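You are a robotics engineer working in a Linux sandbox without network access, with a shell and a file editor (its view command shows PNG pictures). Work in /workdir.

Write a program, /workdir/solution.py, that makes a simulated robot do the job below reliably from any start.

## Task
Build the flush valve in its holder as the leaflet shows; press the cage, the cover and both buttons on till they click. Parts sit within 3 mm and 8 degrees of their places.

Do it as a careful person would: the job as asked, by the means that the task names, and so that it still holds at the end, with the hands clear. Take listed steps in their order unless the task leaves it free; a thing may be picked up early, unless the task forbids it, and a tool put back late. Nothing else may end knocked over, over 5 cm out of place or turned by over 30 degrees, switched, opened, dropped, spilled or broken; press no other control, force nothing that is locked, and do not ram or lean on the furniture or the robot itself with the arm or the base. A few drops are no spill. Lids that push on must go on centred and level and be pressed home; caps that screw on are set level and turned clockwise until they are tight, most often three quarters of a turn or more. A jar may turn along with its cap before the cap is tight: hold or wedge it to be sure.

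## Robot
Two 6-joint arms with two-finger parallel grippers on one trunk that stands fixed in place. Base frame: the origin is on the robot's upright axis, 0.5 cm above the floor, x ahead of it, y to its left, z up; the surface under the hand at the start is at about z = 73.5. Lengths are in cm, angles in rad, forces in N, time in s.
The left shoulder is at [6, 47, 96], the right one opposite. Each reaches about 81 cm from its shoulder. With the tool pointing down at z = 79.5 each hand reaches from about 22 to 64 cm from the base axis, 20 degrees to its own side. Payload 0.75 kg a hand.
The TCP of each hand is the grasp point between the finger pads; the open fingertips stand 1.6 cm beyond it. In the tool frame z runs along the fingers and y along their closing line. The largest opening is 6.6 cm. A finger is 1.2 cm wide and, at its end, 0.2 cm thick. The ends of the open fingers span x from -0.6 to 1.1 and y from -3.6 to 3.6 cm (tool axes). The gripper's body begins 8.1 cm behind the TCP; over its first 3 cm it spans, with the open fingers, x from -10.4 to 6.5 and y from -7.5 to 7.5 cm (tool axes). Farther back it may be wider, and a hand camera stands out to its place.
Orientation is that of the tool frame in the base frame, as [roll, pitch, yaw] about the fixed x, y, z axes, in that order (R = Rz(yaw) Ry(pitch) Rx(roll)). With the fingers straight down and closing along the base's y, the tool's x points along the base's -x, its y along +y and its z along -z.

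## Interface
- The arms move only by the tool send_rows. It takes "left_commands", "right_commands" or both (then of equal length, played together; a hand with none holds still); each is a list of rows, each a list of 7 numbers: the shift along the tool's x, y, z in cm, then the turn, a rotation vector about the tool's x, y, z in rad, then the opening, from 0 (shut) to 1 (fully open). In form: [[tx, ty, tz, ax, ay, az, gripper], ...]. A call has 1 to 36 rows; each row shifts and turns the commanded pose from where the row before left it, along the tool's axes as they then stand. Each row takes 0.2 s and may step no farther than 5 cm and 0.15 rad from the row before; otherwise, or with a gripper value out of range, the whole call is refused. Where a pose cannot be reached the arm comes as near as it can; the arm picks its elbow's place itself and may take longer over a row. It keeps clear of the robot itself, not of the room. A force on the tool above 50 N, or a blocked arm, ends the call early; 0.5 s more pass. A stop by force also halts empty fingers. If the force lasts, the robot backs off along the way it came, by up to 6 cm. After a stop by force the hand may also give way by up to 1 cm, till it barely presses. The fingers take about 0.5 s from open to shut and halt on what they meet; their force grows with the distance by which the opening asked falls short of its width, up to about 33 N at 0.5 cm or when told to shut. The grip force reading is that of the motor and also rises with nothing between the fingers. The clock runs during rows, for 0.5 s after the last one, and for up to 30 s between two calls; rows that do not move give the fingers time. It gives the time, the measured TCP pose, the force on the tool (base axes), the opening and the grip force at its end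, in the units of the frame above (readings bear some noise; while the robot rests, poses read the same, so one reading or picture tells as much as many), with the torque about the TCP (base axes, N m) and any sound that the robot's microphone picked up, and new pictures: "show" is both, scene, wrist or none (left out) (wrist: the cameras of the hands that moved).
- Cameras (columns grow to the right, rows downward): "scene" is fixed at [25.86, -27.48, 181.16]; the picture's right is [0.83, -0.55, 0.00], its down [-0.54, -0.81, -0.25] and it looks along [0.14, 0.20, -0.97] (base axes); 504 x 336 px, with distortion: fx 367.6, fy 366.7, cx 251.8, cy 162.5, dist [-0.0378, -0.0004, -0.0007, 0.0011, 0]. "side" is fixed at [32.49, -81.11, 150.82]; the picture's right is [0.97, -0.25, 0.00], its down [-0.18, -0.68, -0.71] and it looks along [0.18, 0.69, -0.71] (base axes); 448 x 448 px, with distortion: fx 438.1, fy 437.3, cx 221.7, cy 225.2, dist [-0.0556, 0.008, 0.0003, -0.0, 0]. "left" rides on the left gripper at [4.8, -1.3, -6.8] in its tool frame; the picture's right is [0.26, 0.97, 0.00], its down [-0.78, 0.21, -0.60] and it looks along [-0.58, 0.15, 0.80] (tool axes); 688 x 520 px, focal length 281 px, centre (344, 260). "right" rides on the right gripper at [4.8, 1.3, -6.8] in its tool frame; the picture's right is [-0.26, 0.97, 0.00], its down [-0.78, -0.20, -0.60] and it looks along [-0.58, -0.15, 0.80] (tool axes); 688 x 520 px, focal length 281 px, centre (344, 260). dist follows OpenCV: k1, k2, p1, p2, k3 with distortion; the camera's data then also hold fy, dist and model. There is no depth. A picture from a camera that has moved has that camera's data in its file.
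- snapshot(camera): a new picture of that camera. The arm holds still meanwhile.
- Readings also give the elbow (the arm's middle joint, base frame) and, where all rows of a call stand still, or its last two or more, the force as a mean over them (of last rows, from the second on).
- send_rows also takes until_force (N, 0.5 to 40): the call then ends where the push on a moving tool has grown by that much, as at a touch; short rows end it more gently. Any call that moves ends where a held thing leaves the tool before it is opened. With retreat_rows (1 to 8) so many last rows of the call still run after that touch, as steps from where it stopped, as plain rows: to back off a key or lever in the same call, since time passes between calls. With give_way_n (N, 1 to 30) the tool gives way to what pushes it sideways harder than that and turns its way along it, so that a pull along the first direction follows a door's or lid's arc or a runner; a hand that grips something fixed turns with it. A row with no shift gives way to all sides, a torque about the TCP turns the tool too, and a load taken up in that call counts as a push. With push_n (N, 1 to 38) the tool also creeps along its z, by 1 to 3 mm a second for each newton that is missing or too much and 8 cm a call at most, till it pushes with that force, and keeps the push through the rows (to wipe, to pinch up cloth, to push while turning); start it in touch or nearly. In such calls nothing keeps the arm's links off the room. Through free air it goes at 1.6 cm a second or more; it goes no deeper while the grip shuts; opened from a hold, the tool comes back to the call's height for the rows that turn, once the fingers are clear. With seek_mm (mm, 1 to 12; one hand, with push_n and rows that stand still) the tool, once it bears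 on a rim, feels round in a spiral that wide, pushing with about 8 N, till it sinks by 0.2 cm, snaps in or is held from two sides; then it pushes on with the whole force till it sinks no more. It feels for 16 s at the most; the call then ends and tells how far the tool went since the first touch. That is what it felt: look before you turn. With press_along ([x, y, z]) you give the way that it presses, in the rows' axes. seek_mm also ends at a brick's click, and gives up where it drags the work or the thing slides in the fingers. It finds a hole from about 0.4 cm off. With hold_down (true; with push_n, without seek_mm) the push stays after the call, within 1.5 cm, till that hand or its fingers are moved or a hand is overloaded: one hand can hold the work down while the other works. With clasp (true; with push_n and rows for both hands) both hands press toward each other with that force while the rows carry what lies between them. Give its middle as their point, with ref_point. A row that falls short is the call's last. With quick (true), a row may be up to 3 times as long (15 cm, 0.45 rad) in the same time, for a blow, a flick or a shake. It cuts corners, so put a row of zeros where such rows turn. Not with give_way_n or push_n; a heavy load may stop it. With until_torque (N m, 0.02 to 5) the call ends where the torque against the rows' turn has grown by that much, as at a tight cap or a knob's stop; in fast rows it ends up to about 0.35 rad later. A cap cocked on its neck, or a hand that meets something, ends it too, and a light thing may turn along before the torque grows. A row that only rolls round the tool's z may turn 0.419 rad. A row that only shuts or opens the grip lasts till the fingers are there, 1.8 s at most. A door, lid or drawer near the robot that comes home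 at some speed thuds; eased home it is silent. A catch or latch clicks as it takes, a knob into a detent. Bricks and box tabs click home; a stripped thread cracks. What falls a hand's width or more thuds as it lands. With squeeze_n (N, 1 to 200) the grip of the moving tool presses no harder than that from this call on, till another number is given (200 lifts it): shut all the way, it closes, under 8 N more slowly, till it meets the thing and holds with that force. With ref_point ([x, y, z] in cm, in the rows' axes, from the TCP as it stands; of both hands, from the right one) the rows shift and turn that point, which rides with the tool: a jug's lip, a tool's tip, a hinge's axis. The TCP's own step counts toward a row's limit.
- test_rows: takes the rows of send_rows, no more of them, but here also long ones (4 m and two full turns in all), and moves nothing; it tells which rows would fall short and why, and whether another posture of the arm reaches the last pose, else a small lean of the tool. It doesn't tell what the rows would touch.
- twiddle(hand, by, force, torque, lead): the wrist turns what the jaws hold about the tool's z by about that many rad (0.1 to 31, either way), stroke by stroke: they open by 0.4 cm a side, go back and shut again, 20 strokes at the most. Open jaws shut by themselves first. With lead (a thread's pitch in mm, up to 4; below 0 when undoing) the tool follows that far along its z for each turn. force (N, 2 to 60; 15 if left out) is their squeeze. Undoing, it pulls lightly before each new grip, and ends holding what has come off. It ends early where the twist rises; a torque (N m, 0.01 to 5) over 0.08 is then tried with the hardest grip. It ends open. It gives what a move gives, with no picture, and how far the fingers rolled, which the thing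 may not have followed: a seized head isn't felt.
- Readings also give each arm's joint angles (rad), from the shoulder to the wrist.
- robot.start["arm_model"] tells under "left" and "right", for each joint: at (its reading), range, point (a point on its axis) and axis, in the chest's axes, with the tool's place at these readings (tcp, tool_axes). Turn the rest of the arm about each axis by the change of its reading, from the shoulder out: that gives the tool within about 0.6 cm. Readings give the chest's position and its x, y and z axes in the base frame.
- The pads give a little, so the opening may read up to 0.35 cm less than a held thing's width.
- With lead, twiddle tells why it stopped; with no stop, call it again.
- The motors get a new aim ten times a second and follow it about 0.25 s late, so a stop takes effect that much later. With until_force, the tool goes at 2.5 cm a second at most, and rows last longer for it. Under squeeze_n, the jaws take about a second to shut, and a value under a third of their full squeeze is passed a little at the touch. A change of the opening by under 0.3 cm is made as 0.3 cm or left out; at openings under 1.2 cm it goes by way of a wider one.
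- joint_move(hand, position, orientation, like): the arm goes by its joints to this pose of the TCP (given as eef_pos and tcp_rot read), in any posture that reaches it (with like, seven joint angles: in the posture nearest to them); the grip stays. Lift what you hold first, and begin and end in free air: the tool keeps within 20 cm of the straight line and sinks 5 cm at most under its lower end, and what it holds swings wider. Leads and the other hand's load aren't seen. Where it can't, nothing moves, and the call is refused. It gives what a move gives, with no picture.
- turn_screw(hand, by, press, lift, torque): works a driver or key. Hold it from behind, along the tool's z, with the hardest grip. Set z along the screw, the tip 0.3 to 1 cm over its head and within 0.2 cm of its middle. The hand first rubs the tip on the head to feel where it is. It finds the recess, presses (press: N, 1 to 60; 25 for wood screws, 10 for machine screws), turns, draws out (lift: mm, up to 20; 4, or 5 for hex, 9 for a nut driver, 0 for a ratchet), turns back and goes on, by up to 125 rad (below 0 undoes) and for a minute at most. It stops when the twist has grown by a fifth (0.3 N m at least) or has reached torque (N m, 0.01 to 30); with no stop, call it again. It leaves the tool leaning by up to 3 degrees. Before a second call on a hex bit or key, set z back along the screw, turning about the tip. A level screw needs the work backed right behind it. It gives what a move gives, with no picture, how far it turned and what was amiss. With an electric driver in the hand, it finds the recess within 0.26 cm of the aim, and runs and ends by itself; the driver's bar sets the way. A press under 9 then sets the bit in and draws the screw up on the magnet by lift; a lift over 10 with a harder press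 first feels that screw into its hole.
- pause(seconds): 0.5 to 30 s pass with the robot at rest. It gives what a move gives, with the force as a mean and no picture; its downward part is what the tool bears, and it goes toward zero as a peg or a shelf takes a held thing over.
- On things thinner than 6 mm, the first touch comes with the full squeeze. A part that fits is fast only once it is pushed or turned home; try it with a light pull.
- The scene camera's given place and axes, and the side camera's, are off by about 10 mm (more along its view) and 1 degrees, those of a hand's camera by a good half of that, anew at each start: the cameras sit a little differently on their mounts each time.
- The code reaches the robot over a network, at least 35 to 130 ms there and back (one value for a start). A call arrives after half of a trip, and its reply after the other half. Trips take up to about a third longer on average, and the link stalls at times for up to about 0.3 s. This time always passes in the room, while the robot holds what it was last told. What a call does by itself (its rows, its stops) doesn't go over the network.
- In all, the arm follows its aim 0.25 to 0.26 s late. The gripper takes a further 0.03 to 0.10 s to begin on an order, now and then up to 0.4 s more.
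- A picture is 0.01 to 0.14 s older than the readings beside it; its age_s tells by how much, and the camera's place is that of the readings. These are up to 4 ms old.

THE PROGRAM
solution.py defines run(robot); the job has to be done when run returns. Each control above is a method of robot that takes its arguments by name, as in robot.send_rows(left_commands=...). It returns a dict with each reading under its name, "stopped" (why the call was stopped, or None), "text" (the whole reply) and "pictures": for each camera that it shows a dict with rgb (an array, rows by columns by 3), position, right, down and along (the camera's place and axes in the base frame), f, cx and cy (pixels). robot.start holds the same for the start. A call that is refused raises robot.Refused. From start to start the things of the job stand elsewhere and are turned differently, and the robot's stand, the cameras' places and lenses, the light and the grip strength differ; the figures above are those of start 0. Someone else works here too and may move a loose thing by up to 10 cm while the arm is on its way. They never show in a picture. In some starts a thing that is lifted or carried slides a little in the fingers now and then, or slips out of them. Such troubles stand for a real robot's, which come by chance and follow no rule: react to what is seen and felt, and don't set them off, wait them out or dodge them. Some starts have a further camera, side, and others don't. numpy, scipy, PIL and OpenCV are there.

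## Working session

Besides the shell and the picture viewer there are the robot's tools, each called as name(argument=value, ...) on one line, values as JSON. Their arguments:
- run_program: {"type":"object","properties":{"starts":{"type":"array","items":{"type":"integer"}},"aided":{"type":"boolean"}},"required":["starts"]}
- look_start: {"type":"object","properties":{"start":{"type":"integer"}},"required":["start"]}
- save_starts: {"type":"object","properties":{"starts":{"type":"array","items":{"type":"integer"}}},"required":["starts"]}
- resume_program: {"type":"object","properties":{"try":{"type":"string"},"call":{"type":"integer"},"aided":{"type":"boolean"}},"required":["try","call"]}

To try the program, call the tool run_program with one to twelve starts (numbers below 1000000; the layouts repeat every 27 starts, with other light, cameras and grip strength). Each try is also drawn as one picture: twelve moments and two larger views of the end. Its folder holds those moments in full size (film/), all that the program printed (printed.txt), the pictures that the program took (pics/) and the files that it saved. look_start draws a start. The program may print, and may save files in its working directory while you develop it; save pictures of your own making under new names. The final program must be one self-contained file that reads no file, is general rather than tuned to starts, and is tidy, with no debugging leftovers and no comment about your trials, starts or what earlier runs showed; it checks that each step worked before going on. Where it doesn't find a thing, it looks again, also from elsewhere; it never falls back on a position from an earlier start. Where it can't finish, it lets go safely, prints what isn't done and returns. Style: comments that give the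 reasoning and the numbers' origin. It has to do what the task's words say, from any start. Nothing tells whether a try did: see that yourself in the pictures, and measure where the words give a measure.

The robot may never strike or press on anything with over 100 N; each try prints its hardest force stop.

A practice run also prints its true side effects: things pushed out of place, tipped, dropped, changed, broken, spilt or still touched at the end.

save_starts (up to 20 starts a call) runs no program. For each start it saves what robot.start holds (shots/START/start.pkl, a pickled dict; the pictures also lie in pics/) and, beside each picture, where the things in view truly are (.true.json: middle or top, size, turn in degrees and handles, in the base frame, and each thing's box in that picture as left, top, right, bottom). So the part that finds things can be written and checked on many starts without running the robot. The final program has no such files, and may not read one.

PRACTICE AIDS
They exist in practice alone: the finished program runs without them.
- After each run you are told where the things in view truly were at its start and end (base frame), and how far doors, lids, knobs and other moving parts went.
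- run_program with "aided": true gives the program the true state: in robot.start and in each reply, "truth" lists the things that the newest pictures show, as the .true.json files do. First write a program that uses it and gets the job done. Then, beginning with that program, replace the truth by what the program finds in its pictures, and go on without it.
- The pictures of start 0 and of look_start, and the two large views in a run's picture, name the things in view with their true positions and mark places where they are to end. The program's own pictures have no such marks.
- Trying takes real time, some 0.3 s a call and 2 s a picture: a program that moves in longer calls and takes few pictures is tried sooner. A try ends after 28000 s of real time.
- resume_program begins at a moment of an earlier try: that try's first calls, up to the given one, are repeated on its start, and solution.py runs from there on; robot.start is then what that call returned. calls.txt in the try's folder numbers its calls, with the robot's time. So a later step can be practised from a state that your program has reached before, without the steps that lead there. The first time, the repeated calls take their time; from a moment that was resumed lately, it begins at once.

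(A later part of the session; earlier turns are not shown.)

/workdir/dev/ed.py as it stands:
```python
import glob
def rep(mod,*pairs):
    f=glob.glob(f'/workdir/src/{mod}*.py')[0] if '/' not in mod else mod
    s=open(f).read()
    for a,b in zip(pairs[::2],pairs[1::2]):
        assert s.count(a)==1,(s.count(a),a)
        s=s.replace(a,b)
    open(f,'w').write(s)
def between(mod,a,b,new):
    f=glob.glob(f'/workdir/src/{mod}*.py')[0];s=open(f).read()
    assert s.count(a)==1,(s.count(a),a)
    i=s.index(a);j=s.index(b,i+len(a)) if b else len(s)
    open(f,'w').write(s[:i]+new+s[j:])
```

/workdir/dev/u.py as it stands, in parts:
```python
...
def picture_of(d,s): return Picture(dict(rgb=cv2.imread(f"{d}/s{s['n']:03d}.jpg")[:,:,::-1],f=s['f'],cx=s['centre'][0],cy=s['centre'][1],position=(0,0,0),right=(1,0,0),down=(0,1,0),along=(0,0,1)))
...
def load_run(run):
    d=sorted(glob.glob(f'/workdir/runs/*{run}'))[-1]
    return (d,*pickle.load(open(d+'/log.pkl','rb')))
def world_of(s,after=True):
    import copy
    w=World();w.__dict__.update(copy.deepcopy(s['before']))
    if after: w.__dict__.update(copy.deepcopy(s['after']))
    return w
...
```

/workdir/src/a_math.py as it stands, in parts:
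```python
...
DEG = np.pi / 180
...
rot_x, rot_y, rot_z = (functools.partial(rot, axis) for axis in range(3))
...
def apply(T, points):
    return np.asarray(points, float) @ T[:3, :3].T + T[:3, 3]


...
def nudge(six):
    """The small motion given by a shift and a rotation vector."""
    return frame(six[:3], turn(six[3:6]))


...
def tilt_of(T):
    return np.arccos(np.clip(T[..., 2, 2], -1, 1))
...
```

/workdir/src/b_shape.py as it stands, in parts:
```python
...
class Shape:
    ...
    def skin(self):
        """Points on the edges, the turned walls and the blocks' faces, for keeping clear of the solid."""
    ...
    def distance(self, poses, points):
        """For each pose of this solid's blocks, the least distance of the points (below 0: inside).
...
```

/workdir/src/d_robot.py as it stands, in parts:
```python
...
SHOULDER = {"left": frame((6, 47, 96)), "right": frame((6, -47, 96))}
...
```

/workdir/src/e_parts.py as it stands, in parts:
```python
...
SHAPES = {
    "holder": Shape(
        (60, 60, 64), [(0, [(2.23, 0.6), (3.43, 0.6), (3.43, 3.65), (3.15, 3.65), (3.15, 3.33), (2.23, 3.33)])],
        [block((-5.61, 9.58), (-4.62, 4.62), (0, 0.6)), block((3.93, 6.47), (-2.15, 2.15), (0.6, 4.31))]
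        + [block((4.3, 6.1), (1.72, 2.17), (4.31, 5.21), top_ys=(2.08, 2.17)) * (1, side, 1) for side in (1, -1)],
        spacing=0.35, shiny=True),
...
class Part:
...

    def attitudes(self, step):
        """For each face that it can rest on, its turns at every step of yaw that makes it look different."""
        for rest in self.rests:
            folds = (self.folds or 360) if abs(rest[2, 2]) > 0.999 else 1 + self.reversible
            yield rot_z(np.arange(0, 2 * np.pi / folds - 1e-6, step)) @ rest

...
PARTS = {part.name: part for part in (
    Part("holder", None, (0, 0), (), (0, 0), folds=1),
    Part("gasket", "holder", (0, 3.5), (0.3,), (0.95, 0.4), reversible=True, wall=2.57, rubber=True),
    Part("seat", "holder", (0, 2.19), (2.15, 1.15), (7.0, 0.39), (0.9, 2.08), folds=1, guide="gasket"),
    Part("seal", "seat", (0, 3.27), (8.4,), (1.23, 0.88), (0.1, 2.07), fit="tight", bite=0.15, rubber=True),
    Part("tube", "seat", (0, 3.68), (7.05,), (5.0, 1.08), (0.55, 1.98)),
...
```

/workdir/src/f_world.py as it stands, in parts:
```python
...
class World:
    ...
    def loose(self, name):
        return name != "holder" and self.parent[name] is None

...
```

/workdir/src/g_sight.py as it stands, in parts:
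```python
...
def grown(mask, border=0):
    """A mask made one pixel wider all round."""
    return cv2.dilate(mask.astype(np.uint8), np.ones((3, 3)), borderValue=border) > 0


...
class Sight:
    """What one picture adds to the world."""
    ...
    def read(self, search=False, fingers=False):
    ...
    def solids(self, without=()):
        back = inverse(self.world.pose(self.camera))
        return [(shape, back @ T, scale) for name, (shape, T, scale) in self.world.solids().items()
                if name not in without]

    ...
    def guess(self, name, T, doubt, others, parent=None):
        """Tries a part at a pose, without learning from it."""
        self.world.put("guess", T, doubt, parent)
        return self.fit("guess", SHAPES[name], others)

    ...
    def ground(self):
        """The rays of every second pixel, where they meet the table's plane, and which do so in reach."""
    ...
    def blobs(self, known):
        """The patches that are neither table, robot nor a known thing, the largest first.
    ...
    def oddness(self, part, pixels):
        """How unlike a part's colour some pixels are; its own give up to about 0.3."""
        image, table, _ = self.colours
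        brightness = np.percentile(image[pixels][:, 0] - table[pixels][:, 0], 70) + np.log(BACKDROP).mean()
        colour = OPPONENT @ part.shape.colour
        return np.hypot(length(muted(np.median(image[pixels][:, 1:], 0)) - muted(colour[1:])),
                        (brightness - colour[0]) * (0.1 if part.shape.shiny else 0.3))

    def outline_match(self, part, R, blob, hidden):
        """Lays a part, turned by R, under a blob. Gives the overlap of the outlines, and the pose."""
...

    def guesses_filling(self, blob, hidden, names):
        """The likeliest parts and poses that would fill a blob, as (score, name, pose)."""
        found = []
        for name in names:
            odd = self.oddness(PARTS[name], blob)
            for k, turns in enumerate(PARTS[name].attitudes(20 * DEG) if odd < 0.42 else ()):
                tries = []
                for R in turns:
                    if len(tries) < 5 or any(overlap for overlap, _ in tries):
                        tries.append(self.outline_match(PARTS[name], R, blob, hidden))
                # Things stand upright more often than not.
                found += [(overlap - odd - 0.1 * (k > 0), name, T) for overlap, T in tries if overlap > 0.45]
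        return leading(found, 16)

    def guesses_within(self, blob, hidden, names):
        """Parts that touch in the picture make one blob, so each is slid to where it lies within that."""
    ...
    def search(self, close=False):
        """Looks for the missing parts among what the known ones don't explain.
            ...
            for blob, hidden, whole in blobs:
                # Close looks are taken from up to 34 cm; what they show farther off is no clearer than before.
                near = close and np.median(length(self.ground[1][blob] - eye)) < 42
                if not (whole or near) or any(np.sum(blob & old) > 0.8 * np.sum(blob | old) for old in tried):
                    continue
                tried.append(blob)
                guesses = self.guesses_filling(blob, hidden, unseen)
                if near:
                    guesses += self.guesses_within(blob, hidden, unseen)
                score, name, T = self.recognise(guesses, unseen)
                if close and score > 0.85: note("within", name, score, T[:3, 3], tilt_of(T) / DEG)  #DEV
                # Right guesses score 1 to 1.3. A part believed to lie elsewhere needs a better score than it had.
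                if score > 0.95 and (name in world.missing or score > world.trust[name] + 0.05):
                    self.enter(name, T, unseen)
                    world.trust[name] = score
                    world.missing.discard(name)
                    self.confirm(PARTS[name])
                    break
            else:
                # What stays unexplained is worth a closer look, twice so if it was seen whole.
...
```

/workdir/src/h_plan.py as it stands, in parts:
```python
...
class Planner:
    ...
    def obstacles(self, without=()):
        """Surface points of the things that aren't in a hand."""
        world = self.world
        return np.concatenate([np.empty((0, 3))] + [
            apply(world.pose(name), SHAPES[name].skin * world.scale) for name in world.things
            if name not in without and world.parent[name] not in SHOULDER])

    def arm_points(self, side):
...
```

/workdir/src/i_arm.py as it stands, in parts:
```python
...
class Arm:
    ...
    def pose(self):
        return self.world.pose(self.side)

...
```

View /tmp/a.png

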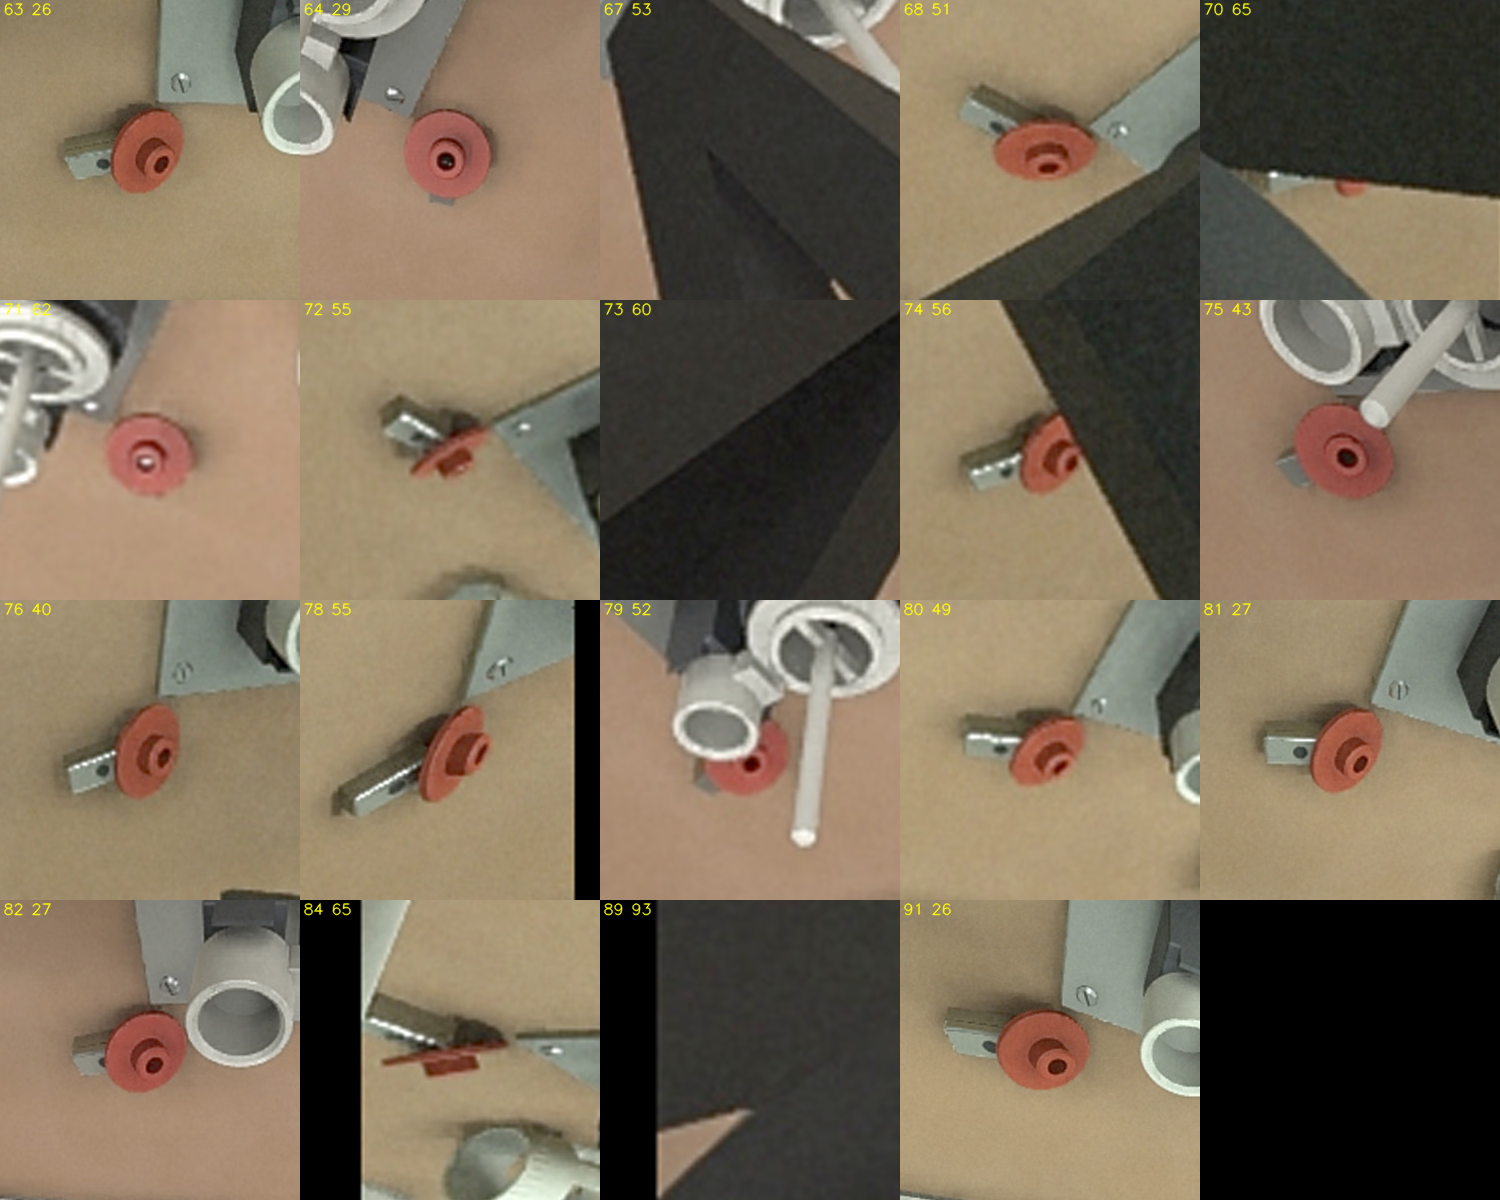

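```bash
cd /workdir && cat src/b_shape.py | sed -n 1,167p | grep -n "def \|\"\"\"" ; sed -n '/def distance/,/^$/p' src/b_shape.py; ls dev; cat dev/debug_tail.py; cat dev/build.py
```

```text
13:def block(xs, ys, zs, top_xs=None, top_ys=None, yaw=0.0):
14:    """The eight corners of a box whose top may differ from its foot."""
20:def ring(inner, outer, bottom, top, chamfer=0.0):
21:    """The profile of a tube; a chamfer breaks all four of its edges."""
30:    """A union of turned profiles and convex blocks.
33:    """
35:    def __init__(self, colour, profiles=(), blocks=(), spacing=0.25, shiny=False):
79:    def skin(self):
80:        """Points on the edges, the turned walls and the blocks' faces, for keeping clear of the solid."""
92:    def distance(self, poses, points):
93:        """For each pose of this solid's blocks, the least distance of the points (below 0: inside).
96:        """
102:    def edges(self, eye):
103:        """Points, directions and outward normals of creases and outlines, and which face the eye."""
117:    def cast(self, eye, rays):
118:        """How far along each ray (in its own lengths) it meets the solid, and the normal there."""
131:    def _cast_turned(self, eye, rays):
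158:    def _cast_blocks(self, eye, rays):
    def distance(self, poses, points):
        """For each pose of this solid's blocks, the least distance of the points (below 0: inside).

ba.py
ba1.py
ba2.py
ba3.pkl
ba3.py
bafit.py
build.py
cal.py
clicks.py
debug_tail.py
ed.py
ends.py
entry.py
fing.py
gaps.py
kin0.pkl
kin1.pkl
kin1.py
kin2.py
kin3.py
kin4.pkl
kin7.pkl
knocks.py
lean.py
lg
lint.py
mask.pkl
models.py
mont.py
oor.py
outs.py
outs2.py
pipez.py
py
refit.py
replay.py
rounds.py
servo.py
skid.py
slide.py
slide2.py
slips.py
stats.py
stiff.py
sv.py
syn.py
tcal.py
tmark.py
tplan.py
tr
tr.py
trec.py
tright.py
tspot.py
u.py
v1.py
x_base.py
x_cal.py
x_dither.py
x_drop.py
x_drop2.py
x_pipe.py
x_press.py
x_press2.py
x_probe.py
x_until.py
zoom.py


# ======================= development only =======================
import pickle, time, traceback, os, sys
np.set_printoptions(precision=2, suppress=True, linewidth=220)
LOG = []
STATE = dict(calls=0, t=0.0, pics=0, truth={})
T0 = time.time()
def note(*a):
    LOG.append(" ".join((f"{STATE['calls']} " + ' '.join(str(np.round(x, 1)) if isinstance(x, np.ndarray) else f'{x:.2f}' if isinstance(x, (float, np.floating)) else str(x) for x in a)).replace("[ ", "[").split()))
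class Spy:
    def __init__(s, robot): s.robot = robot; s.start = robot.start; s.Refused = robot.Refused
    def __getattr__(s, k):
        def f(**kw):
            STATE['calls'] += 1
            r = getattr(s.robot, k)(**kw)
            STATE['t'] = r.get('time_s', STATE['t'])
            for t in r.get('truth', []): STATE['truth'][t['name']] = t
            extra = {n: v for n, v in r.items() if v and not n.startswith(('left', 'right', 'chest')) and n not in ('text', 'time_s', 'truth', 'pictures', 'taken', 'stops so far')}
            if extra: note('   !!', extra)
            CALLS.append((STATE['calls'], k, kw, {n: v for n, v in r.items() if n not in ('pictures',)}))
            return r
        return f
CALLS = []
SIGHTS = []
def _snap(w): return {k: (v.copy() if hasattr(v, 'copy') else v) for k, v in w.__dict__.items()}
_review, _search = Sight.review, Sight.search
def review(self, *a, **k):
    before = _snap(self.world)
    out = _review(self, *a, **k)
    n = len(SIGHTS)
    cv2.imwrite(f's{n:03d}.jpg', self.picture.rgb[:, :, ::-1], [cv2.IMWRITE_JPEG_QUALITY, 97, cv2.IMWRITE_JPEG_SAMPLING_FACTOR, cv2.IMWRITE_JPEG_SAMPLING_FACTOR_444])
    after = _snap(self.world); after.pop('cov')
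    SIGHTS.append(dict(n=n, call=STATE['calls'], camera=self.camera, f=self.picture.f, centre=self.picture.centre, before=before, after=after, truth=dict(STATE['truth']),
                       pix={k: f._pixels()[0].astype(np.float32) for k, f in self.fits.items() if f.support}, sup={k: (f.support, f.surprise, f.amount) for k, f in self.fits.items() if f.support}))
    note(f'   #{n}', self.camera[0], len(self.seen), ' '.join(f"{k}:{f.support:.2f}/{f.surprise:.1f}" for k, f in self.fits.items() if f.support and f.amount > 30 and (f.merit < .4 or f.surprise > 4.5 or self.world.parent[k] in SHOULDER)))
    return out
def search(self, *a):
    m = set(self.world.missing); t = time.time(); _search(self, *a)
    if m - self.world.missing: note('   found', [(n, round(float(self.world.trust[n]), 2)) for n in m - self.world.missing], 'missing', len(self.world.missing) if len(self.world.missing) > 3 else self.world.missing, time.time() - t)
Sight.review, Sight.search = review, search
_run = run
def run(robot):
    try:
        _run(Spy(robot))
    except Exception:
        note(traceback.format_exc()); print(traceback.format_exc()[-600:])
    note('sim', STATE['t'], 'real', time.time() - T0, 'pictures', len(SIGHTS))
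    print(LOG[-1])
    open('log.txt', 'w').write('\n'.join(LOG) + '\n')
    pickle.dump((SIGHTS, CALLS), open('log.pkl', 'wb'))
import glob,sys,re
final='final' in sys.argv
out=[]
for f in sorted(glob.glob('/workdir/src/*.py')):
    L=[l for l in open(f).read().split('\n') if not (l.endswith('#DEV') and (final or l.startswith('from ')))]
    out.append('\n'.join(L).strip('\n'))
s='\n\n\n'.join(out)+'\n'
if not final: s+=open('/workdir/dev/debug_tail.py').read()
for a in sys.argv[1:]:
    if a.endswith('.py'): s+=open(a).read()
open('/workdir/solution.py','w').write(s);compile(s,'solution.py','exec');print(len(s.split('\n')),'lines')
```

```bash
cd /workdir && sed -n 76,101p src/b_shape.py; cat dev/x_drop2.py; cat dev/x_drop.py; cat dev/slips.py; grep -n "footing" src/*.py; grep -c "left the tool" runs/0[23]*/printed.txt | grep -v ":0"; ls -d runs/0[23]* | wc -l
```

```text
        self.height = self.points[:, 2].max()

    def skin(self):
        """Points on the edges, the turned walls and the blocks' faces, for keeping clear of the solid."""
        x0, r, z = self.walls.T[:3, :, None]
        angle = np.arange(24) * 15 * DEG
        walls = np.stack([x0 + r * np.cos(angle), r * np.sin(angle), z + 0 * angle], -1)
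        faces = [np.linspace(*np.linspace((a, d), (b, c), int(length(b - a) / 1.5) + 2, axis=1),
                             int(length(d - a) / 1.5) + 2)[1:-1, 1:-1]
                 for a, b, c, d in self.corners.reshape(-1, 8, 3)[:, BLOCK_FACES].reshape(-1, 4, 3)]
        points = np.concatenate([p.reshape(-1, 3) for p in (self.points, walls, *faces)])
        # Of the points in each 7 mm cube, the outermost is kept.
        points = points[np.argsort(-length(points - self.middle))]
        return points[np.unique(np.round(points / 0.7), axis=0, return_index=True)[1]]

    def distance(self, poses, points):
        """For each pose of this solid's blocks, the least distance of the points (below 0: inside).

        The farthest face plane of a block stands for the distance, which errs on the safe side.
        """
        points = np.c_[points, np.ones(len(points))].T.astype(np.float32)
        planes = self.planes.transpose(1, 0, 2).reshape(-1, 4) * (1, 1, 1, -1)
        return np.array([(moved @ points).reshape(6, -1).max(0).min(initial=99)
                         for moved in (planes @ inverse(poses)).astype(np.float32)])



# drops some parts on purpose, in a random attitude, over a free spot
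_advance, _bring = Job.advance, Fitting.bring
DROPPED = set()
def bring(self, hold):
    arm, part, world = self.arm, self.part, self.world
    seed = int(abs(arm.robot.start['left_eef_pos'][0] * 1e4 + arm.robot.start['pictures']['left']['rgb'][:9, :9].sum()))
    order = ["seal", "seat"]
    if part.name in order[:DROPS] and part.name not in DROPPED and not self.move.threaded:
        DROPPED.add(part.name); rng = np.random.default_rng(seed + len(DROPPED))
        spots = arm.planner.free_spots(part); hand = hand_shapes(WIDEST)[2]
        for k in range(3000):
            R = Rotation.random(random_state=rng).as_matrix()
            T = raised(part.resting(R, spots[rng.integers(len(spots))] + (4, 0), world.scale), rng.uniform(3, 9))
            tool = (T @ inverse(world.value[part.name]))[None]
            if R[2, 2] < -0.2 + k / 3000 and strain(world.joints_for(arm.side, tool))[0] < 1.2 and min(lowest(tool, hand.corners).min(), hand.distance(tool, arm.planner.obstacles())[0], arm.planner.body_room(arm.side, backed_off(tool), hand)[0]) > 2.5: break
        arm.move_to(tool[0]); note('DROP', part.name, tilt_of(T) / DEG, T[:3, 3])
        arm.set_gap(WIDEST); arm.slide(raised(arm.pose, 2)); arm.set_gap(0)
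        raise Setback('dropped on purpose')
    _bring(self, hold)
Fitting.bring = bring
DROPS = 4


# drops some parts on purpose, in a random attitude, over a free spot
_advance, _bring = Job.advance, Fitting.bring
DROPPED = set()
def bring(self, hold):
    arm, part, world = self.arm, self.part, self.world
    seed = int(abs(arm.robot.start['left_eef_pos'][0] * 1e4 + arm.robot.start['pictures']['left']['rgb'][:9, :9].sum()))
    order = list(np.random.default_rng(seed).permutation(list(PARTS)[1:]))
    if part.name in order[:DROPS] and part.name not in DROPPED and not self.move.threaded:
        DROPPED.add(part.name); rng = np.random.default_rng(seed + len(DROPPED))
        spots = arm.planner.free_spots(part); hand = hand_shapes(WIDEST)[2]
        for k in range(3000):
            R = Rotation.random(random_state=rng).as_matrix()
            T = raised(part.resting(R, spots[rng.integers(len(spots))] + (4, 0), world.scale), rng.uniform(3, 9))
            tool = (T @ inverse(world.value[part.name]))[None]
            if R[2, 2] < -0.2 + k / 3000 and strain(world.joints_for(arm.side, tool))[0] < 1.2 and min(lowest(tool, hand.corners).min(), hand.distance(tool, arm.planner.obstacles())[0], arm.planner.body_room(arm.side, backed_off(tool), hand)[0]) > 2.5: break
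        arm.move_to(tool[0]); note('DROP', part.name, tilt_of(T) / DEG, T[:3, 3])
        arm.set_gap(WIDEST); arm.slide(raised(arm.pose, 2)); arm.set_gap(0)
        raise Setback('dropped on purpose')
    _bring(self, hold)
Fitting.bring = bring
DROPS = 4
import glob,re,sys
n=0
for f in sorted(glob.glob(f'/workdir/runs/{sys.argv[1]}/log.txt')):
    carry=False;o=[]
    for l in open(f):
        w=re.sub(r'[\[\],]',' ',l).split()
        if len(w)<2: continue
        if w[1]=='==': p=w[2]
        if w[1]=='gap': carry=True;g=int(w[0]);n+=1
        if w[1] in('sink','settle'): carry=False
        if carry and w[1:4]==['in','hand','change']:
            v=list(map(float,w[4:10]))
            if max(map(abs,v[:3]))>2.2 or max(map(abs,v[3:]))>4: o.append(f"{p}+{int(w[0])-g}{v}".replace(', ',' '))
        if carry and 'left the tool' in l and w[1]=='!!': o.append(p+' OUT')
    if o: print(f.split('/')[-2],*o)
print(n,'grips')
src/f_world.py:42:    def footing(self, part, T, shift, angle):
src/g_sight.py:140:            fit = self.guess(kind.name, pose, world.footing(kind, pose, 0.3, 8 * DEG) + spread(0.15, 0), others)
src/g_sight.py:311:            fit = self.guess(name, T, self.world.footing(PARTS[name], T, 0.3, 12 * DEG), others)
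src/g_sight.py:351:        world.put(name, T, world.footing(PARTS[name], T, 0.3, 12 * DEG))
src/g_sight.py:353:        world.put(name, T, world.footing(PARTS[name], T, 1.2, 12 * DEG))
src/g_sight.py:354:        world.loosen(name, world.footing(PARTS[name], T, 10, 0))
src/l_job.py:115:        world.put(part.name, T, world.footing(part, T, 0.4, 6 * DEG))
runs/020_start84/printed.txt:1
runs/020_start88/printed.txt:1
runs/020_start91/printed.txt:1
runs/024_start146/printed.txt:1
runs/025_start163/printed.txt:1
runs/027_start197/printed.txt:1
runs/028_start201/printed.txt:1
runs/028_start216/printed.txt:1
runs/029_start216/printed.txt:2
runs/029_start219/printed.txt:1
runs/030_start223/printed.txt:2
runs/030_start229/printed.txt:1
runs/030_start243/printed.txt:2
runs/030_start246/printed.txt:1
runs/031_start243/printed.txt:1
runs/031_start250/printed.txt:1
runs/032_start243/printed.txt:2
runs/033_start243/printed.txt:1
runs/033_start280/printed.txt:1
runs/034_start298/printed.txt:3
runs/034_start304/printed.txt:1
runs/039_start400/printed.txt:1
193
```

```bash
cd /workdir && cat src/i_arm.py
```

```text
from h_plan import *  #DEV


# ---------------------------------------------------------------------------
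# Driving an arm. Its joints are soft and stick, so it is steered by joint.
# ---------------------------------------------------------------------------
# From moving the empty arm to and fro: a joint sags for each cm of its lever, and only
# turns once its aim leads by its friction, which also grows with the lever.
SAG_PER_CM, FRICTION_PER_CM = 0.023 * DEG, 0.013 * DEG
FRICTION = np.array([0.28, 0.05, 0.1, 0.15, 0.08, 0.28]) * DEG


class Setback(Exception):
    """A step didn't work out; the part in question is tried again from a fresh look."""


class Blocked(Setback):
    """A move can't be made; nothing has moved."""


class Arm:
    def __init__(self, robot, planner, arms, side):
        self.robot, self.planner, self.arms, self.side = robot, planner, arms, side
        self.world = world = planner.world
        self.lost, self.opening, self.width, self.sight = False, 1.0, 0.0, None
        self.read(robot.start)
        self.forget_aim()
        self.mount = inverse(self.reading(robot.start, side)) @ Picture(robot.start["pictures"][side]).given
        # The description gives about 5 mm, more along the view, and half a degree.
        world.put(side + " camera", self.mount, spread((0.35, 0.35, 0.7), 0.4 * DEG), side)

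    @property
    def q(self):
        return self.world.joints[self.side]

    @property
    def pose(self):
        return self.world.pose(self.side)

    @property
    def gap(self):
        return self.world.gap[self.side]

    @property
    def other(self):
        return self.arms[OTHER[self.side]]

    @property
    def held(self):
        return next((name for name in PARTS if self.world.parent[name] == self.side), None)

    @property
    def gripping(self):
        """Whether the fingers are still about as far apart as when they shut on the part."""
        return not self.lost and self.gap > max(self.width - 0.6, 0.6 * self.width)

    @staticmethod
    def reading(reply, side):
        return frame(reply[side + "_eef_pos"], Rotation.from_euler("xyz", reply[side + "_tcp_rot"]).as_matrix())

    def read(self, reply):
        self.reply = reply
        if any(sound in str(reply.get("heard")) for sound in ("snap", "click")):
            self.world.clicked.add(self.world.in_work)
        for side, shoulder in SHOULDER.items():
            self.world.read_arm(side, joints_for(inverse(shoulder) @ self.reading(reply, side)),
                                reply[side + "_finger_gap"])

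    def forget_aim(self):
        """Guesses the motors' aim from the joints; the next two trips through free air will correct it."""
        self.aim, self.unsure = self.q + SAG_PER_CM * levers(self.q), 2
        # lean: which way each joint bears against its friction (-1 to 1); drift: the lead left unexplained.
        self.lean, self.drift = np.zeros(6), np.zeros(6)

    def play(self, aims, **options):
        """Sends one row for each set of joint aims."""
        aims = np.clip(aims, *AIM_RANGE)
        for first in range(0, len(aims), 36):
            poses = tool_at(np.vstack([self.aim, aims[first:first + 36]]))
            rows = [[*offset(A, B).tolist(), self.opening] for A, B in zip(poses, poses[1:])]
            self.read(self.robot.send_rows(**{self.side + "_commands": rows}, **options))
            self.aim = aims[first:first + 36][-1]
            if self.reply["stopped"] or "out of reach" in self.reply["text"]:
                # A stop puts the commands of both arms back to where they stand.
                for arm in self.arms.values():
                    arm.forget_aim()
                self.lost |= "left the tool" in str(self.reply["stopped"])
                raise Setback(f"the {self.side} arm fell short ({self.reply['stopped'] or 'out of reach'})")

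    def drive(self, path, pace):
        """Goes through joint aims at up to pace cm a row, easing in and out."""
        path = np.vstack([self.aim, path])
        knots = np.linspace(0, len(path) - 1, 4 * len(path))
        path = np.transpose([np.interp(knots, np.arange(len(path)), joint) for joint in path.T])
        poses = tool_at(path)
        steps = inverse(poses[:-1]) @ poses[1:]
        # Effort is counted in rows; 0.12 rad keeps a row inside the limit of 0.15.
        effort = np.max([length(steps[:, :3, 3]) / pace, length(rotvec_of(steps[:, :3, :3])) / 0.12,
                         np.abs(np.diff(path, axis=0)).max(1) / 0.22], 0)
        effort = np.r_[0, np.cumsum(1e-6 + effort)]
        count = int(np.ceil(effort[-1] + min(effort[-1], 2)))
        speed = np.minimum(3, np.minimum(np.arange(count) + 1, count - np.arange(count)))
        marks = np.cumsum(speed) / speed.sum() * effort[-1]
        self.play(np.transpose([np.interp(marks, effort, joint) for joint in path.T]))

    def follow(self, path, pace, push=None, trip=False):
        """Brings the joints through these angles by aiming ahead of them.

        With push the tool is expected to touch something, and bears down with that many newtons.
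        """
        path = np.vstack([self.q, path])
        sag, friction = SAG_PER_CM * levers(path), FRICTION + FRICTION_PER_CM * np.abs(levers(path))
        aims = path + sag + self.drift
        for k in range(1, len(path)):
            self.lean = np.clip(self.lean + 6 * (path[k] - path[k - 1]) / friction[k], -1, 1)
            aims[k] += self.lean * friction[k]
        if push:
            aims -= push * (adjoint(frame(-PAD)) @ jacobian(self.q))[:3].T @ self.pose[2, :3] / STIFFNESS
        self.drive(aims[1:], pace)
        if push is None:
            lead = self.aim - self.q - sag[-1]
            felt = np.clip((lead - self.drift + 4 * (self.q - path[0])) / friction[-1], -1, 1)
            self.lean = np.where(np.ptp(path, axis=0) < DEG, felt, self.lean)
            unexplained = lead - self.lean * friction[-1]
            # A trip ends in free air, so what is left over there can only be an error in the aim.
            if trip and (self.unsure > 0 or length(jacobian(self.q)[:3] @ unexplained) > 1):
                note("   aim", unexplained / DEG)  #DEV
                self.aim, self.drift, self.unsure = self.aim - unexplained, np.zeros(6), self.unsure - 1
            else:
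                # Each move also has a scatter of its own, so only half of what is seen is put down to drift.
                # What amounts to over a centimetre is no drift but a touch, which must not grow into a push.
                drift = np.clip((self.drift + unexplained) / 2, -2.5 * DEG, 2.5 * DEG)
                self.drift = drift / max(length(jacobian(self.q)[:3] @ drift), 1)

    def joints_for(self, T):
        """The joints may go a little beyond the range that plans keep to, and stay as far out as they are."""
        q, leeway = self.world.joints_for(self.side, T), np.array([5, 1, 12, 5, 8, 5]) * DEG
        if np.any((q < np.minimum(LOWEST - leeway, self.q - DEG)) | (q > np.maximum(HIGHEST + leeway, self.q + DEG))):
            raise Blocked(f"the {self.side} arm can't reach there")
        return q

    def slide(self, T, pace=1.0, push=None):
        """Moves the tool in a straight line."""
        here = self.pose
        way = offset(here, T)
        shares = np.linspace(0, 1, 2 + int(length(way[:3]) / 0.3))[1:]
        self.follow(self.joints_for(np.array([here @ nudge(s * way) for s in shares])), pace, push)

    def settle(self, T, point=PAD, within=0.1, tries=4):
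        """Nudges the arm until a point of the tool frame is where the pose T puts it; height counts less."""
        for _ in range(tries):
            miss = apply(T, point) - apply(self.pose, point)
            if length(miss * (1, 1, 0.3)) < within:
                break
            # Going back up a little would only turn the shoulder's great friction round.
            self.slide(raised(T, -np.clip(miss[2], 0, 2 * within)), 3.0)
        note("   settle", _, miss * 10, offset(self.pose, T)[3:] / DEG, "drift", self.drift / DEG)  #DEV

    def move_to(self, T, margin=10):
        """Goes through the air. The other arm, if idle, makes way when it is within margin of the goal."""
        q = self.joints_for(T)
        gaps = self.planner.arm_gaps(self.side, q)
        if margin and not self.other.held and (gaps.min() < 2.5 or gaps[-1] < margin):
            self.other.park()
        path = self.planner.way(self.side, q)
        if path is None:
            raise Blocked(f"the {self.side} arm's way is blocked")
        self.follow(path, 3.0 if self.held else 4.5, trip=True)

    def try_move(self, T, margin=10):
        """For moves that the job can do without; tells whether the arm went there."""
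        try:
            self.move_to(T, margin)
        except Blocked:
            return False
        return True

    def park(self):
        """Draws the hand back high before its own shoulder."""
        self.move_to(frame(SHOULDER[self.side][:3, 3] * (1, 0.9, 0) + (24, 0, 28), leaning(0, 5 * DEG)), margin=0)

    def set_gap(self, gap, **options):
        self.opening = float(np.clip(gap / WIDEST, 0, 1))
        self.play(np.array([self.aim]), **options)

    def look(self, search=False, fingers=False):
        """Takes a picture and learns what it can from it."""
        picture = Picture(self.robot.snapshot(camera=self.side)["pictures"][self.side])
        # The arm creeps on for a moment after a move; the picture's own place is the newest reading.
        tool = inverse(SHOULDER[self.side]) @ picture.given @ inverse(self.mount)
        self.world.read_arm(self.side, joints_for(tool), self.gap)
        self.sight = Sight(self.world, picture, self.side)
        self.sight.read(search, fingers)
        return self.sight

    def check_hold(self, shift, angle):
        """Sees how the held part sits; it may have slid between the pads and pivoted round their closing line.

        Gives False if it should be in plain view but can't be made out.
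        """
        world, name = self.world, self.held
        if not self.gripping:
            raise Setback("it has left the fingers")
        before = world.value[name]
        A = adjoint(inverse(before) @ frame(PAD))
        world.loosen(name, A @ spread((shift, shift / 3, shift), (angle / 2, angle, angle / 2)) @ A.T)
        sight = self.look()
        # Where it is hidden from this camera, the other one has to tell.
        if sight.fits[name].merit < 0.45 and sight.fits[name].amount > 30:
            world.put(name, before, A @ spread((0.3, 0.05, 0.3), (2 * DEG, 12 * DEG, 2 * DEG)) @ A.T, self.side)
            fit = sight.follow(name, [np.r_[A @ (x, 0, z, 0, pivot * DEG, 0), 0] for pivot in (0, -12, 12, -24, 24)
                                      for x, z in ((0, 0), (0, 0.6), (0.5, 0.2), (-0.5, 0.2))])
            note("refit in hand", fit.support, fit.surprise)  #DEV
            if fit.merit <= 0.4:
                return False
        change = offset(before, world.value[name]) / np.repeat([.1, DEG], 3)  #DEV
        if np.abs(change).max() > 1.2: note("in hand change", change, self.gap)  #DEV
        return True

    def shut(self, squeeze):
        self.set_gap(0, squeeze_n=squeeze)
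        self.width, self.lost = self.gap, False

    def back_off(self, share=1.0):
        """Draws the hand up and back along the fingers; where the joints don't allow that, the shoulder lifts it."""
        try:
            self.slide(backed_off(self.pose, share), 1.2)
        except Blocked:
            self.follow(self.q - np.outer((1, 2, 3, 4), np.eye(6)[1]) * DEG, 1.2)

    def let_go(self, parent):
        """Opens the fingers and backs the hand away; the part rides on parent from now on."""
        self.world.hand_over(self.held, parent)
        self.set_gap(self.width + SPARE)
        # Tips that have dropped past the rim of a wider part below would wedge on it and lift the
        # valve out of its holder. So they go straight up first, and open wider if they grip anything.
        with contextlib.suppress(Blocked):
            self.slide(raised(self.pose, 0.6), 0.6)
        if self.reply[self.side + "_gripper_force"] > 5:
            self.set_gap(WIDEST)
        self.back_off(0.9)
```

```bash
cd /workdir && cp -r src bak/src_039 && cat > /tmp/e.py <<'E'
from ed import *
rep('e_parts',
'''    def attitudes(self, step):
        """For each face that it can rest on, its turns at every step of yaw that makes it look different."""
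        for rest in self.rests:
''',
'''    def attitudes(self, step, propped=False):
        """For each face that it can rest on, its turns at every step of yaw that makes it look different.

        Propped on another thing, it may lean at any angle and with any side down.
        """
        leans = (rot_y(tilt * DEG) @ rot_z(spin * DEG)
                 for tilt in range(15, 180, 15) for spin in range(0, 360 // (self.folds or 360), 30))
        for rest in leans if propped else self.rests:
''')
rep('f_world',
'''    def footing(self, part, T, shift, angle):
        """The doubt about a part on the table: it may be shifted, turned or rolled, but it touches.

        One that fell near the holder may also lie on its plate, 6 mm higher, or lean on it.
        """
        perched = part.name in self.handled and SHAPES["holder"].distance(
            self.pose("holder")[None], apply(T, part.shape.skin))[0] < 0.5
        lift, lean = (0.4, 10 * DEG) if perched else (0.02, 0.004)
''',
'''    def skin(self, names):
        """Surface points of some things, about 7 mm apart."""
        return np.concatenate([np.empty((0, 3))] + [apply(self.pose(name), SHAPES[name].skin * self.scale)
                                                    for name in self.things if name in names])

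    def propped(self, part, T):
        """Whether a part may have fallen against another thing, if it lies at this pose."""
        return part.name in self.handled and 0.8 > KDTree(self.skin(set(PARTS) - self.missing - {part.name})).query(
            apply(T, part.shape.skin * self.scale))[0].min()

    def footing(self, part, T, shift, angle):
        """The doubt about a part on the table: it may be shifted, turned or rolled, but it touches.

        One that fell may also lean on a neighbour, or lie on the holder's plate, 6 mm higher.
        """
        lift, lean = (0.4, 10 * DEG) if self.propped(part, T) else (0.02, 0.004)
''')
rep('h_plan',
'''        world = self.world
        return np.concatenate([np.empty((0, 3))] + [
            apply(world.pose(name), SHAPES[name].skin * world.scale) for name in world.things
            if name not in without and world.parent[name] not in SHOULDER])
''',
'''        world = self.world
        return world.skin([name for name in PARTS if name not in without and world.parent[name] not in SHOULDER])
''')
rep('g_sight',
'''    def guesses_filling(self, blob, hidden, names):
''','''    def guesses_filling(self, blob, hidden, names, propped=False):
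''',
'''        for name in names:
            odd = self.oddness(PARTS[name], blob)
            for k, turns in enumerate(PARTS[name].attitudes(20 * DEG) if odd < 0.42 else ()):
                tries = []
                for R in turns:
                    if len(tries) < 5 or any(overlap for overlap, _ in tries):
                        tries.append(self.outline_match(PARTS[name], R, blob, hidden))
                # Things stand upright more often than not.
                found += [(overlap - odd - 0.1 * (k > 0), name, T) for overlap, T in tries if overlap > 0.45]
''',
'''        for part in (PARTS[name] for name in names):
            odd = self.oddness(part, blob)
            for k, turns in enumerate(part.attitudes(20 * DEG, propped) if odd < 0.42 else ()):
                tries = []
                for R in turns:
                    if len(tries) < 5 or any(overlap for overlap, _ in tries):
                        tries.append(self.outline_match(part, R, blob, hidden))
                # Things stand upright more often than not.
                found += [(overlap - odd - 0.1 * (k > 0 or propped), part.name, T) for overlap, T in tries
                          if overlap > 0.45 and (not propped or self.world.propped(part, T))]
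''',
'''                    guesses += self.guesses_within(blob, hidden, unseen)
''',
'''                    guesses += self.guesses_within(blob, hidden, unseen)
                if near and np.any(grown(blob) & hidden):
                    guesses += self.guesses_filling(blob, hidden, sorted(world.missing & world.handled), propped=True)
''')
E
dev/py /tmp/e.py; cat > /tmp/m.py <<'E'
from u import *
import builtins,g_sight
g_sight.note=lambda *a:print(*[np.round(x,2) if isinstance(x,(float,np.ndarray)) else x for x in a])
d,S,C=load_run('039_start400')
for n in (63,64,81,82,91):
    s=S[n];w=world_of(s,False);w.missing.add('seal');w.parent['seal']=None if n<90 else w.parent['seal']
    sg=Sight(w,picture_of(d,s),s['camera'].split()[0]);t=time.time()
    sg.read(search=True);sg.search(True)
    T=w.pose('seal');print(n,w.missing,apply(T,SHAPES['seal'].middle*w.scale),tilt_of(T)/DEG,T[:3,2],round(time.time()-t,1))
E
dev/py /tmp/m.py
```

```text
63 {'seal'} [60.28 -1.89 11.5 ] 1.2840094635291923 [-0.    0.02  1.  ] 1.0
within seal 1.03 [58.61 -4.    2.  ] 105.0
64 set() [58.97 -4.81  1.59] 112.65443297896353 [ 0.32 -0.87 -0.39] 2.0
within seal 1.07 [59.07 -5.32  1.  ] 30.0
81 set() [58.97 -4.92  1.56] 32.9037131696784 [-0.19  0.51  0.84] 1.8
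within seal 1.03 [59.26 -5.62  1.  ] 30.0
82 set() [58.99 -4.98  1.5 ] 31.485638078474167 [-0.17  0.49  0.85] 2.0
within seal 1.01 [59.08 -5.66  1.38] 150.0
91 set() [58.98 -5.41  0.92] 146.5260145645141 [ 0.17 -0.52 -0.83] 2.2
```

```bash
cd /workdir && sed -n '/^class Fit/,$p' src/c_view.py; cat > /tmp/m.py <<'E'
from u import *
import builtins,g_sight
g_sight.note=lambda *a:None
d,S,C=load_run('039_start400')
ax=np.array([-0.19,0.51,0.84])
def recognise(self, guesses, names):
    others, found = self.solids(names), []
    for score, name, T in guesses:
        if name!='seal': continue
        fit = self.guess(name, T, self.world.footing(PARTS[name], T, 0.3, 12 * DEG), others)
        P=T@nudge(fit.step)
        found.append((round(0.5 * score + fit.merit,2),round(score,2),round(fit.merit,2),round(fit.support,2),round(fit.amount),round(np.arccos(T[:3,2]@ax)/DEG),round(np.arccos(min(1,P[:3,2]@ax))/DEG)))
    for f in sorted(found)[::-1][:7]: print('   ',*f)
    return 0,None,None
for n in (63,64,81,82,91):
    s=S[n];w=world_of(s,False);w.missing.add('seal');w.parent['seal']=None if n<90 else w.parent['seal']
    sg=Sight(w,picture_of(d,s),s['camera'].split()[0]);t=time.time();print(n)
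    sg.read();sg.recognise=recognise.__get__(sg);sg.search(True);print(sg.seen,[(b.sum(),wh,np.median(sg.ground[1][b],0).round()) for b,h,wh in sg.blobs([x for x in w.things if x in sg.seen or not w.loose(x)])])
E
dev/py /tmp/m.py
```

```text
class Fit:
    """Lays a solid's edges on those in a picture.

    The seven unknowns are a nudge of its pose and a change of its scale; prior is their
    covariance. amount tells how much edge is in view, support which share of it was found.
    """

    def __init__(self, picture, solid, others, up, prior, step=np.zeros(7)):
        self.picture, self.solid, self.others, self.up = picture, solid, others, up
        self.step, self.support, self.surprise = step, 0.0, 0.0
        if not self._trace():
            return
        # Shadows and blur shift an outline by some 0.3 px, and fatten or thin it
        # by as much, which looks like a change of scale.
        shift = 0.3 * length(solid[1][:3, 3]) / picture.f
        self.slack = np.diag(np.r_[[shift] * 3, [0.3 * DEG] * 3, 0.002 + 0.3 / self.edges.pixel.std(0).sum()] ** 2)
        prior = prior + self.slack
        stiffness = np.linalg.inv(prior)
        span = self._shift(prior)
        rounds = 4 + int(3 * np.log(span / 2))
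        for k, span in enumerate(np.maximum(span * 0.72 ** np.arange(rounds), 2)):
            if k % 3 == 1 and not self._trace():
                return
            pixel, motion = self._pixels()
            way, clear = self.edges.match(picture, pixel, span)
            J = np.einsum("ij,ijk->ik", self.edges.normal, motion)
            # A match is trusted to a third of the span that was searched, strays less.
            weight = clear * self.edges.weight / ((span / 3) ** 2 + way ** 2)
            self.information = J.T @ (J * weight[:, None])
            self.step = self.step + np.linalg.solve(self.information + stiffness,
                                                    J.T @ (weight * way) - stiffness @ self.step)
        say = self.edges.weight * (1 - 0.5 * self.edges.either_way)
        self.found = np.sqrt(clear) * np.exp(-(way / 1.3) ** 2)
        self.support = say @ self.found / say.sum()
        self.pull = stiffness @ self.step
        self.surprise = np.sqrt(self.step @ self.pull)

    @property
    def placed(self):
        shape, T, scale = self.solid
        return shape, T @ nudge(self.step), scale + self.step[6]

    @property
    def merit(self):
        return self.support - 0.004 * self.surprise ** 2

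    def _trace(self):
        self.edges = Edges(self.picture, self.placed, [self.placed] + self.others, self.up)
        self.amount = self.edges.weight.sum()
        return self.amount > 12

    def _pixels(self):
        _, T, scale = self.placed
        local = self.edges.local
        motion = pixel_motion(self.picture, T, local * scale)
        return (self.picture.project(apply(T, local * scale)),
                np.concatenate([motion, motion[..., :3] @ local[..., None]], 2))

    def _shift(self, prior):
        """Slides the whole outline to where it fits best; gives the span that is left to search."""
        motion = self._pixels()[1]
        mean = motion.mean(0)
        doubt = mean @ prior @ mean.T + np.eye(2)
        span = min(3 * np.sqrt(doubt.diagonal().max()), 45)
        if span > 4:
            shifts, score = self.edges.shift_scores(self.picture, span)
            score -= 0.005 * np.sum(shifts @ np.linalg.inv(doubt) * shifts, 1)
            gain = prior @ mean.T @ np.linalg.inv(doubt)
            self.step = self.step + gain @ shifts[score.argmax()]
            prior = prior - gain @ mean @ prior
        J = np.einsum("ij,ijk->ik", self.edges.normal, motion)
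        return np.clip(2.5 * np.sqrt(np.mean(np.sum(J @ prior * J, 1))), 2.5, 50)
63
    0.71 0.48 0.47 0.54 126 33 5
    0.7 0.61 0.4 0.45 127 33 9
    0.65 0.48 0.42 0.44 87 147 166
    0.61 0.44 0.39 0.42 88 147 164
{'gasket', 'seat', 'holder', 'cage', 'green float'} [(np.int64(490), np.True_, array([60., -5.,  0.]))]
64
    1.03 0.38 0.84 0.85 81 137 145
    1.02 0.35 0.85 0.85 83 137 145
    1.02 0.35 0.85 0.85 78 175 179
    1.02 0.35 0.85 0.85 77 174 178
    1.01 0.37 0.82 0.83 77 167 178
    1.0 0.37 0.82 0.83 77 167 176
    1.0 0.36 0.82 0.82 126 6 0
{'gasket', 'cover', 'seat', 'holder', 'small button', 'cage', 'funnel'} [(np.int64(224), np.True_, array([59., -6.,  0.]))]
81/tmp/m.py:12: RuntimeWarning: invalid value encountered in arccos
  found.append((round(0.5 * score + fit.merit,2),round(score,2),round(fit.merit,2),round(fit.support,2),round(fit.amount),round(np.arccos(T[:3,2]@ax)/DEG),round(np.arccos(min(1,P[:3,2]@ax))/DEG)))
Traceback (most recent call last):
  File "/tmp/m.py", line 18, in <module>
    sg.read();sg.recognise=recognise.__get__(sg);sg.search(True);print(sg.seen,[(b.sum(),wh,np.median(sg.ground[1][b],0).round()) for b,h,wh in sg.blobs([x for x in w.things if x in sg.seen or not w.loose(x)])])
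                                                 ~~~~~~~~~^^^^^^
  File "/workdir/src/g_sight.py", line 336, in search
    score, name, T = self.recognise(guesses, unseen)
                     ~~~~~~~~~~~~~~^^^^^^^^^^^^^^^^^
  File "/tmp/m.py", line 12, in recognise
    found.append((round(0.5 * score + fit.merit,2),round(score,2),round(fit.merit,2),round(fit.support,2),round(fit.amount),round(np.arccos(T[:3,2]@ax)/DEG),round(np.arccos(min(1,P[:3,2]@ax))/DEG)))
                                                                                                                                                             ~~~~~^^^^^^^^^^^^^^^^^^^^^^^^^^^^^^^^^^
ValueError: cannot convert float NaN to integer
```

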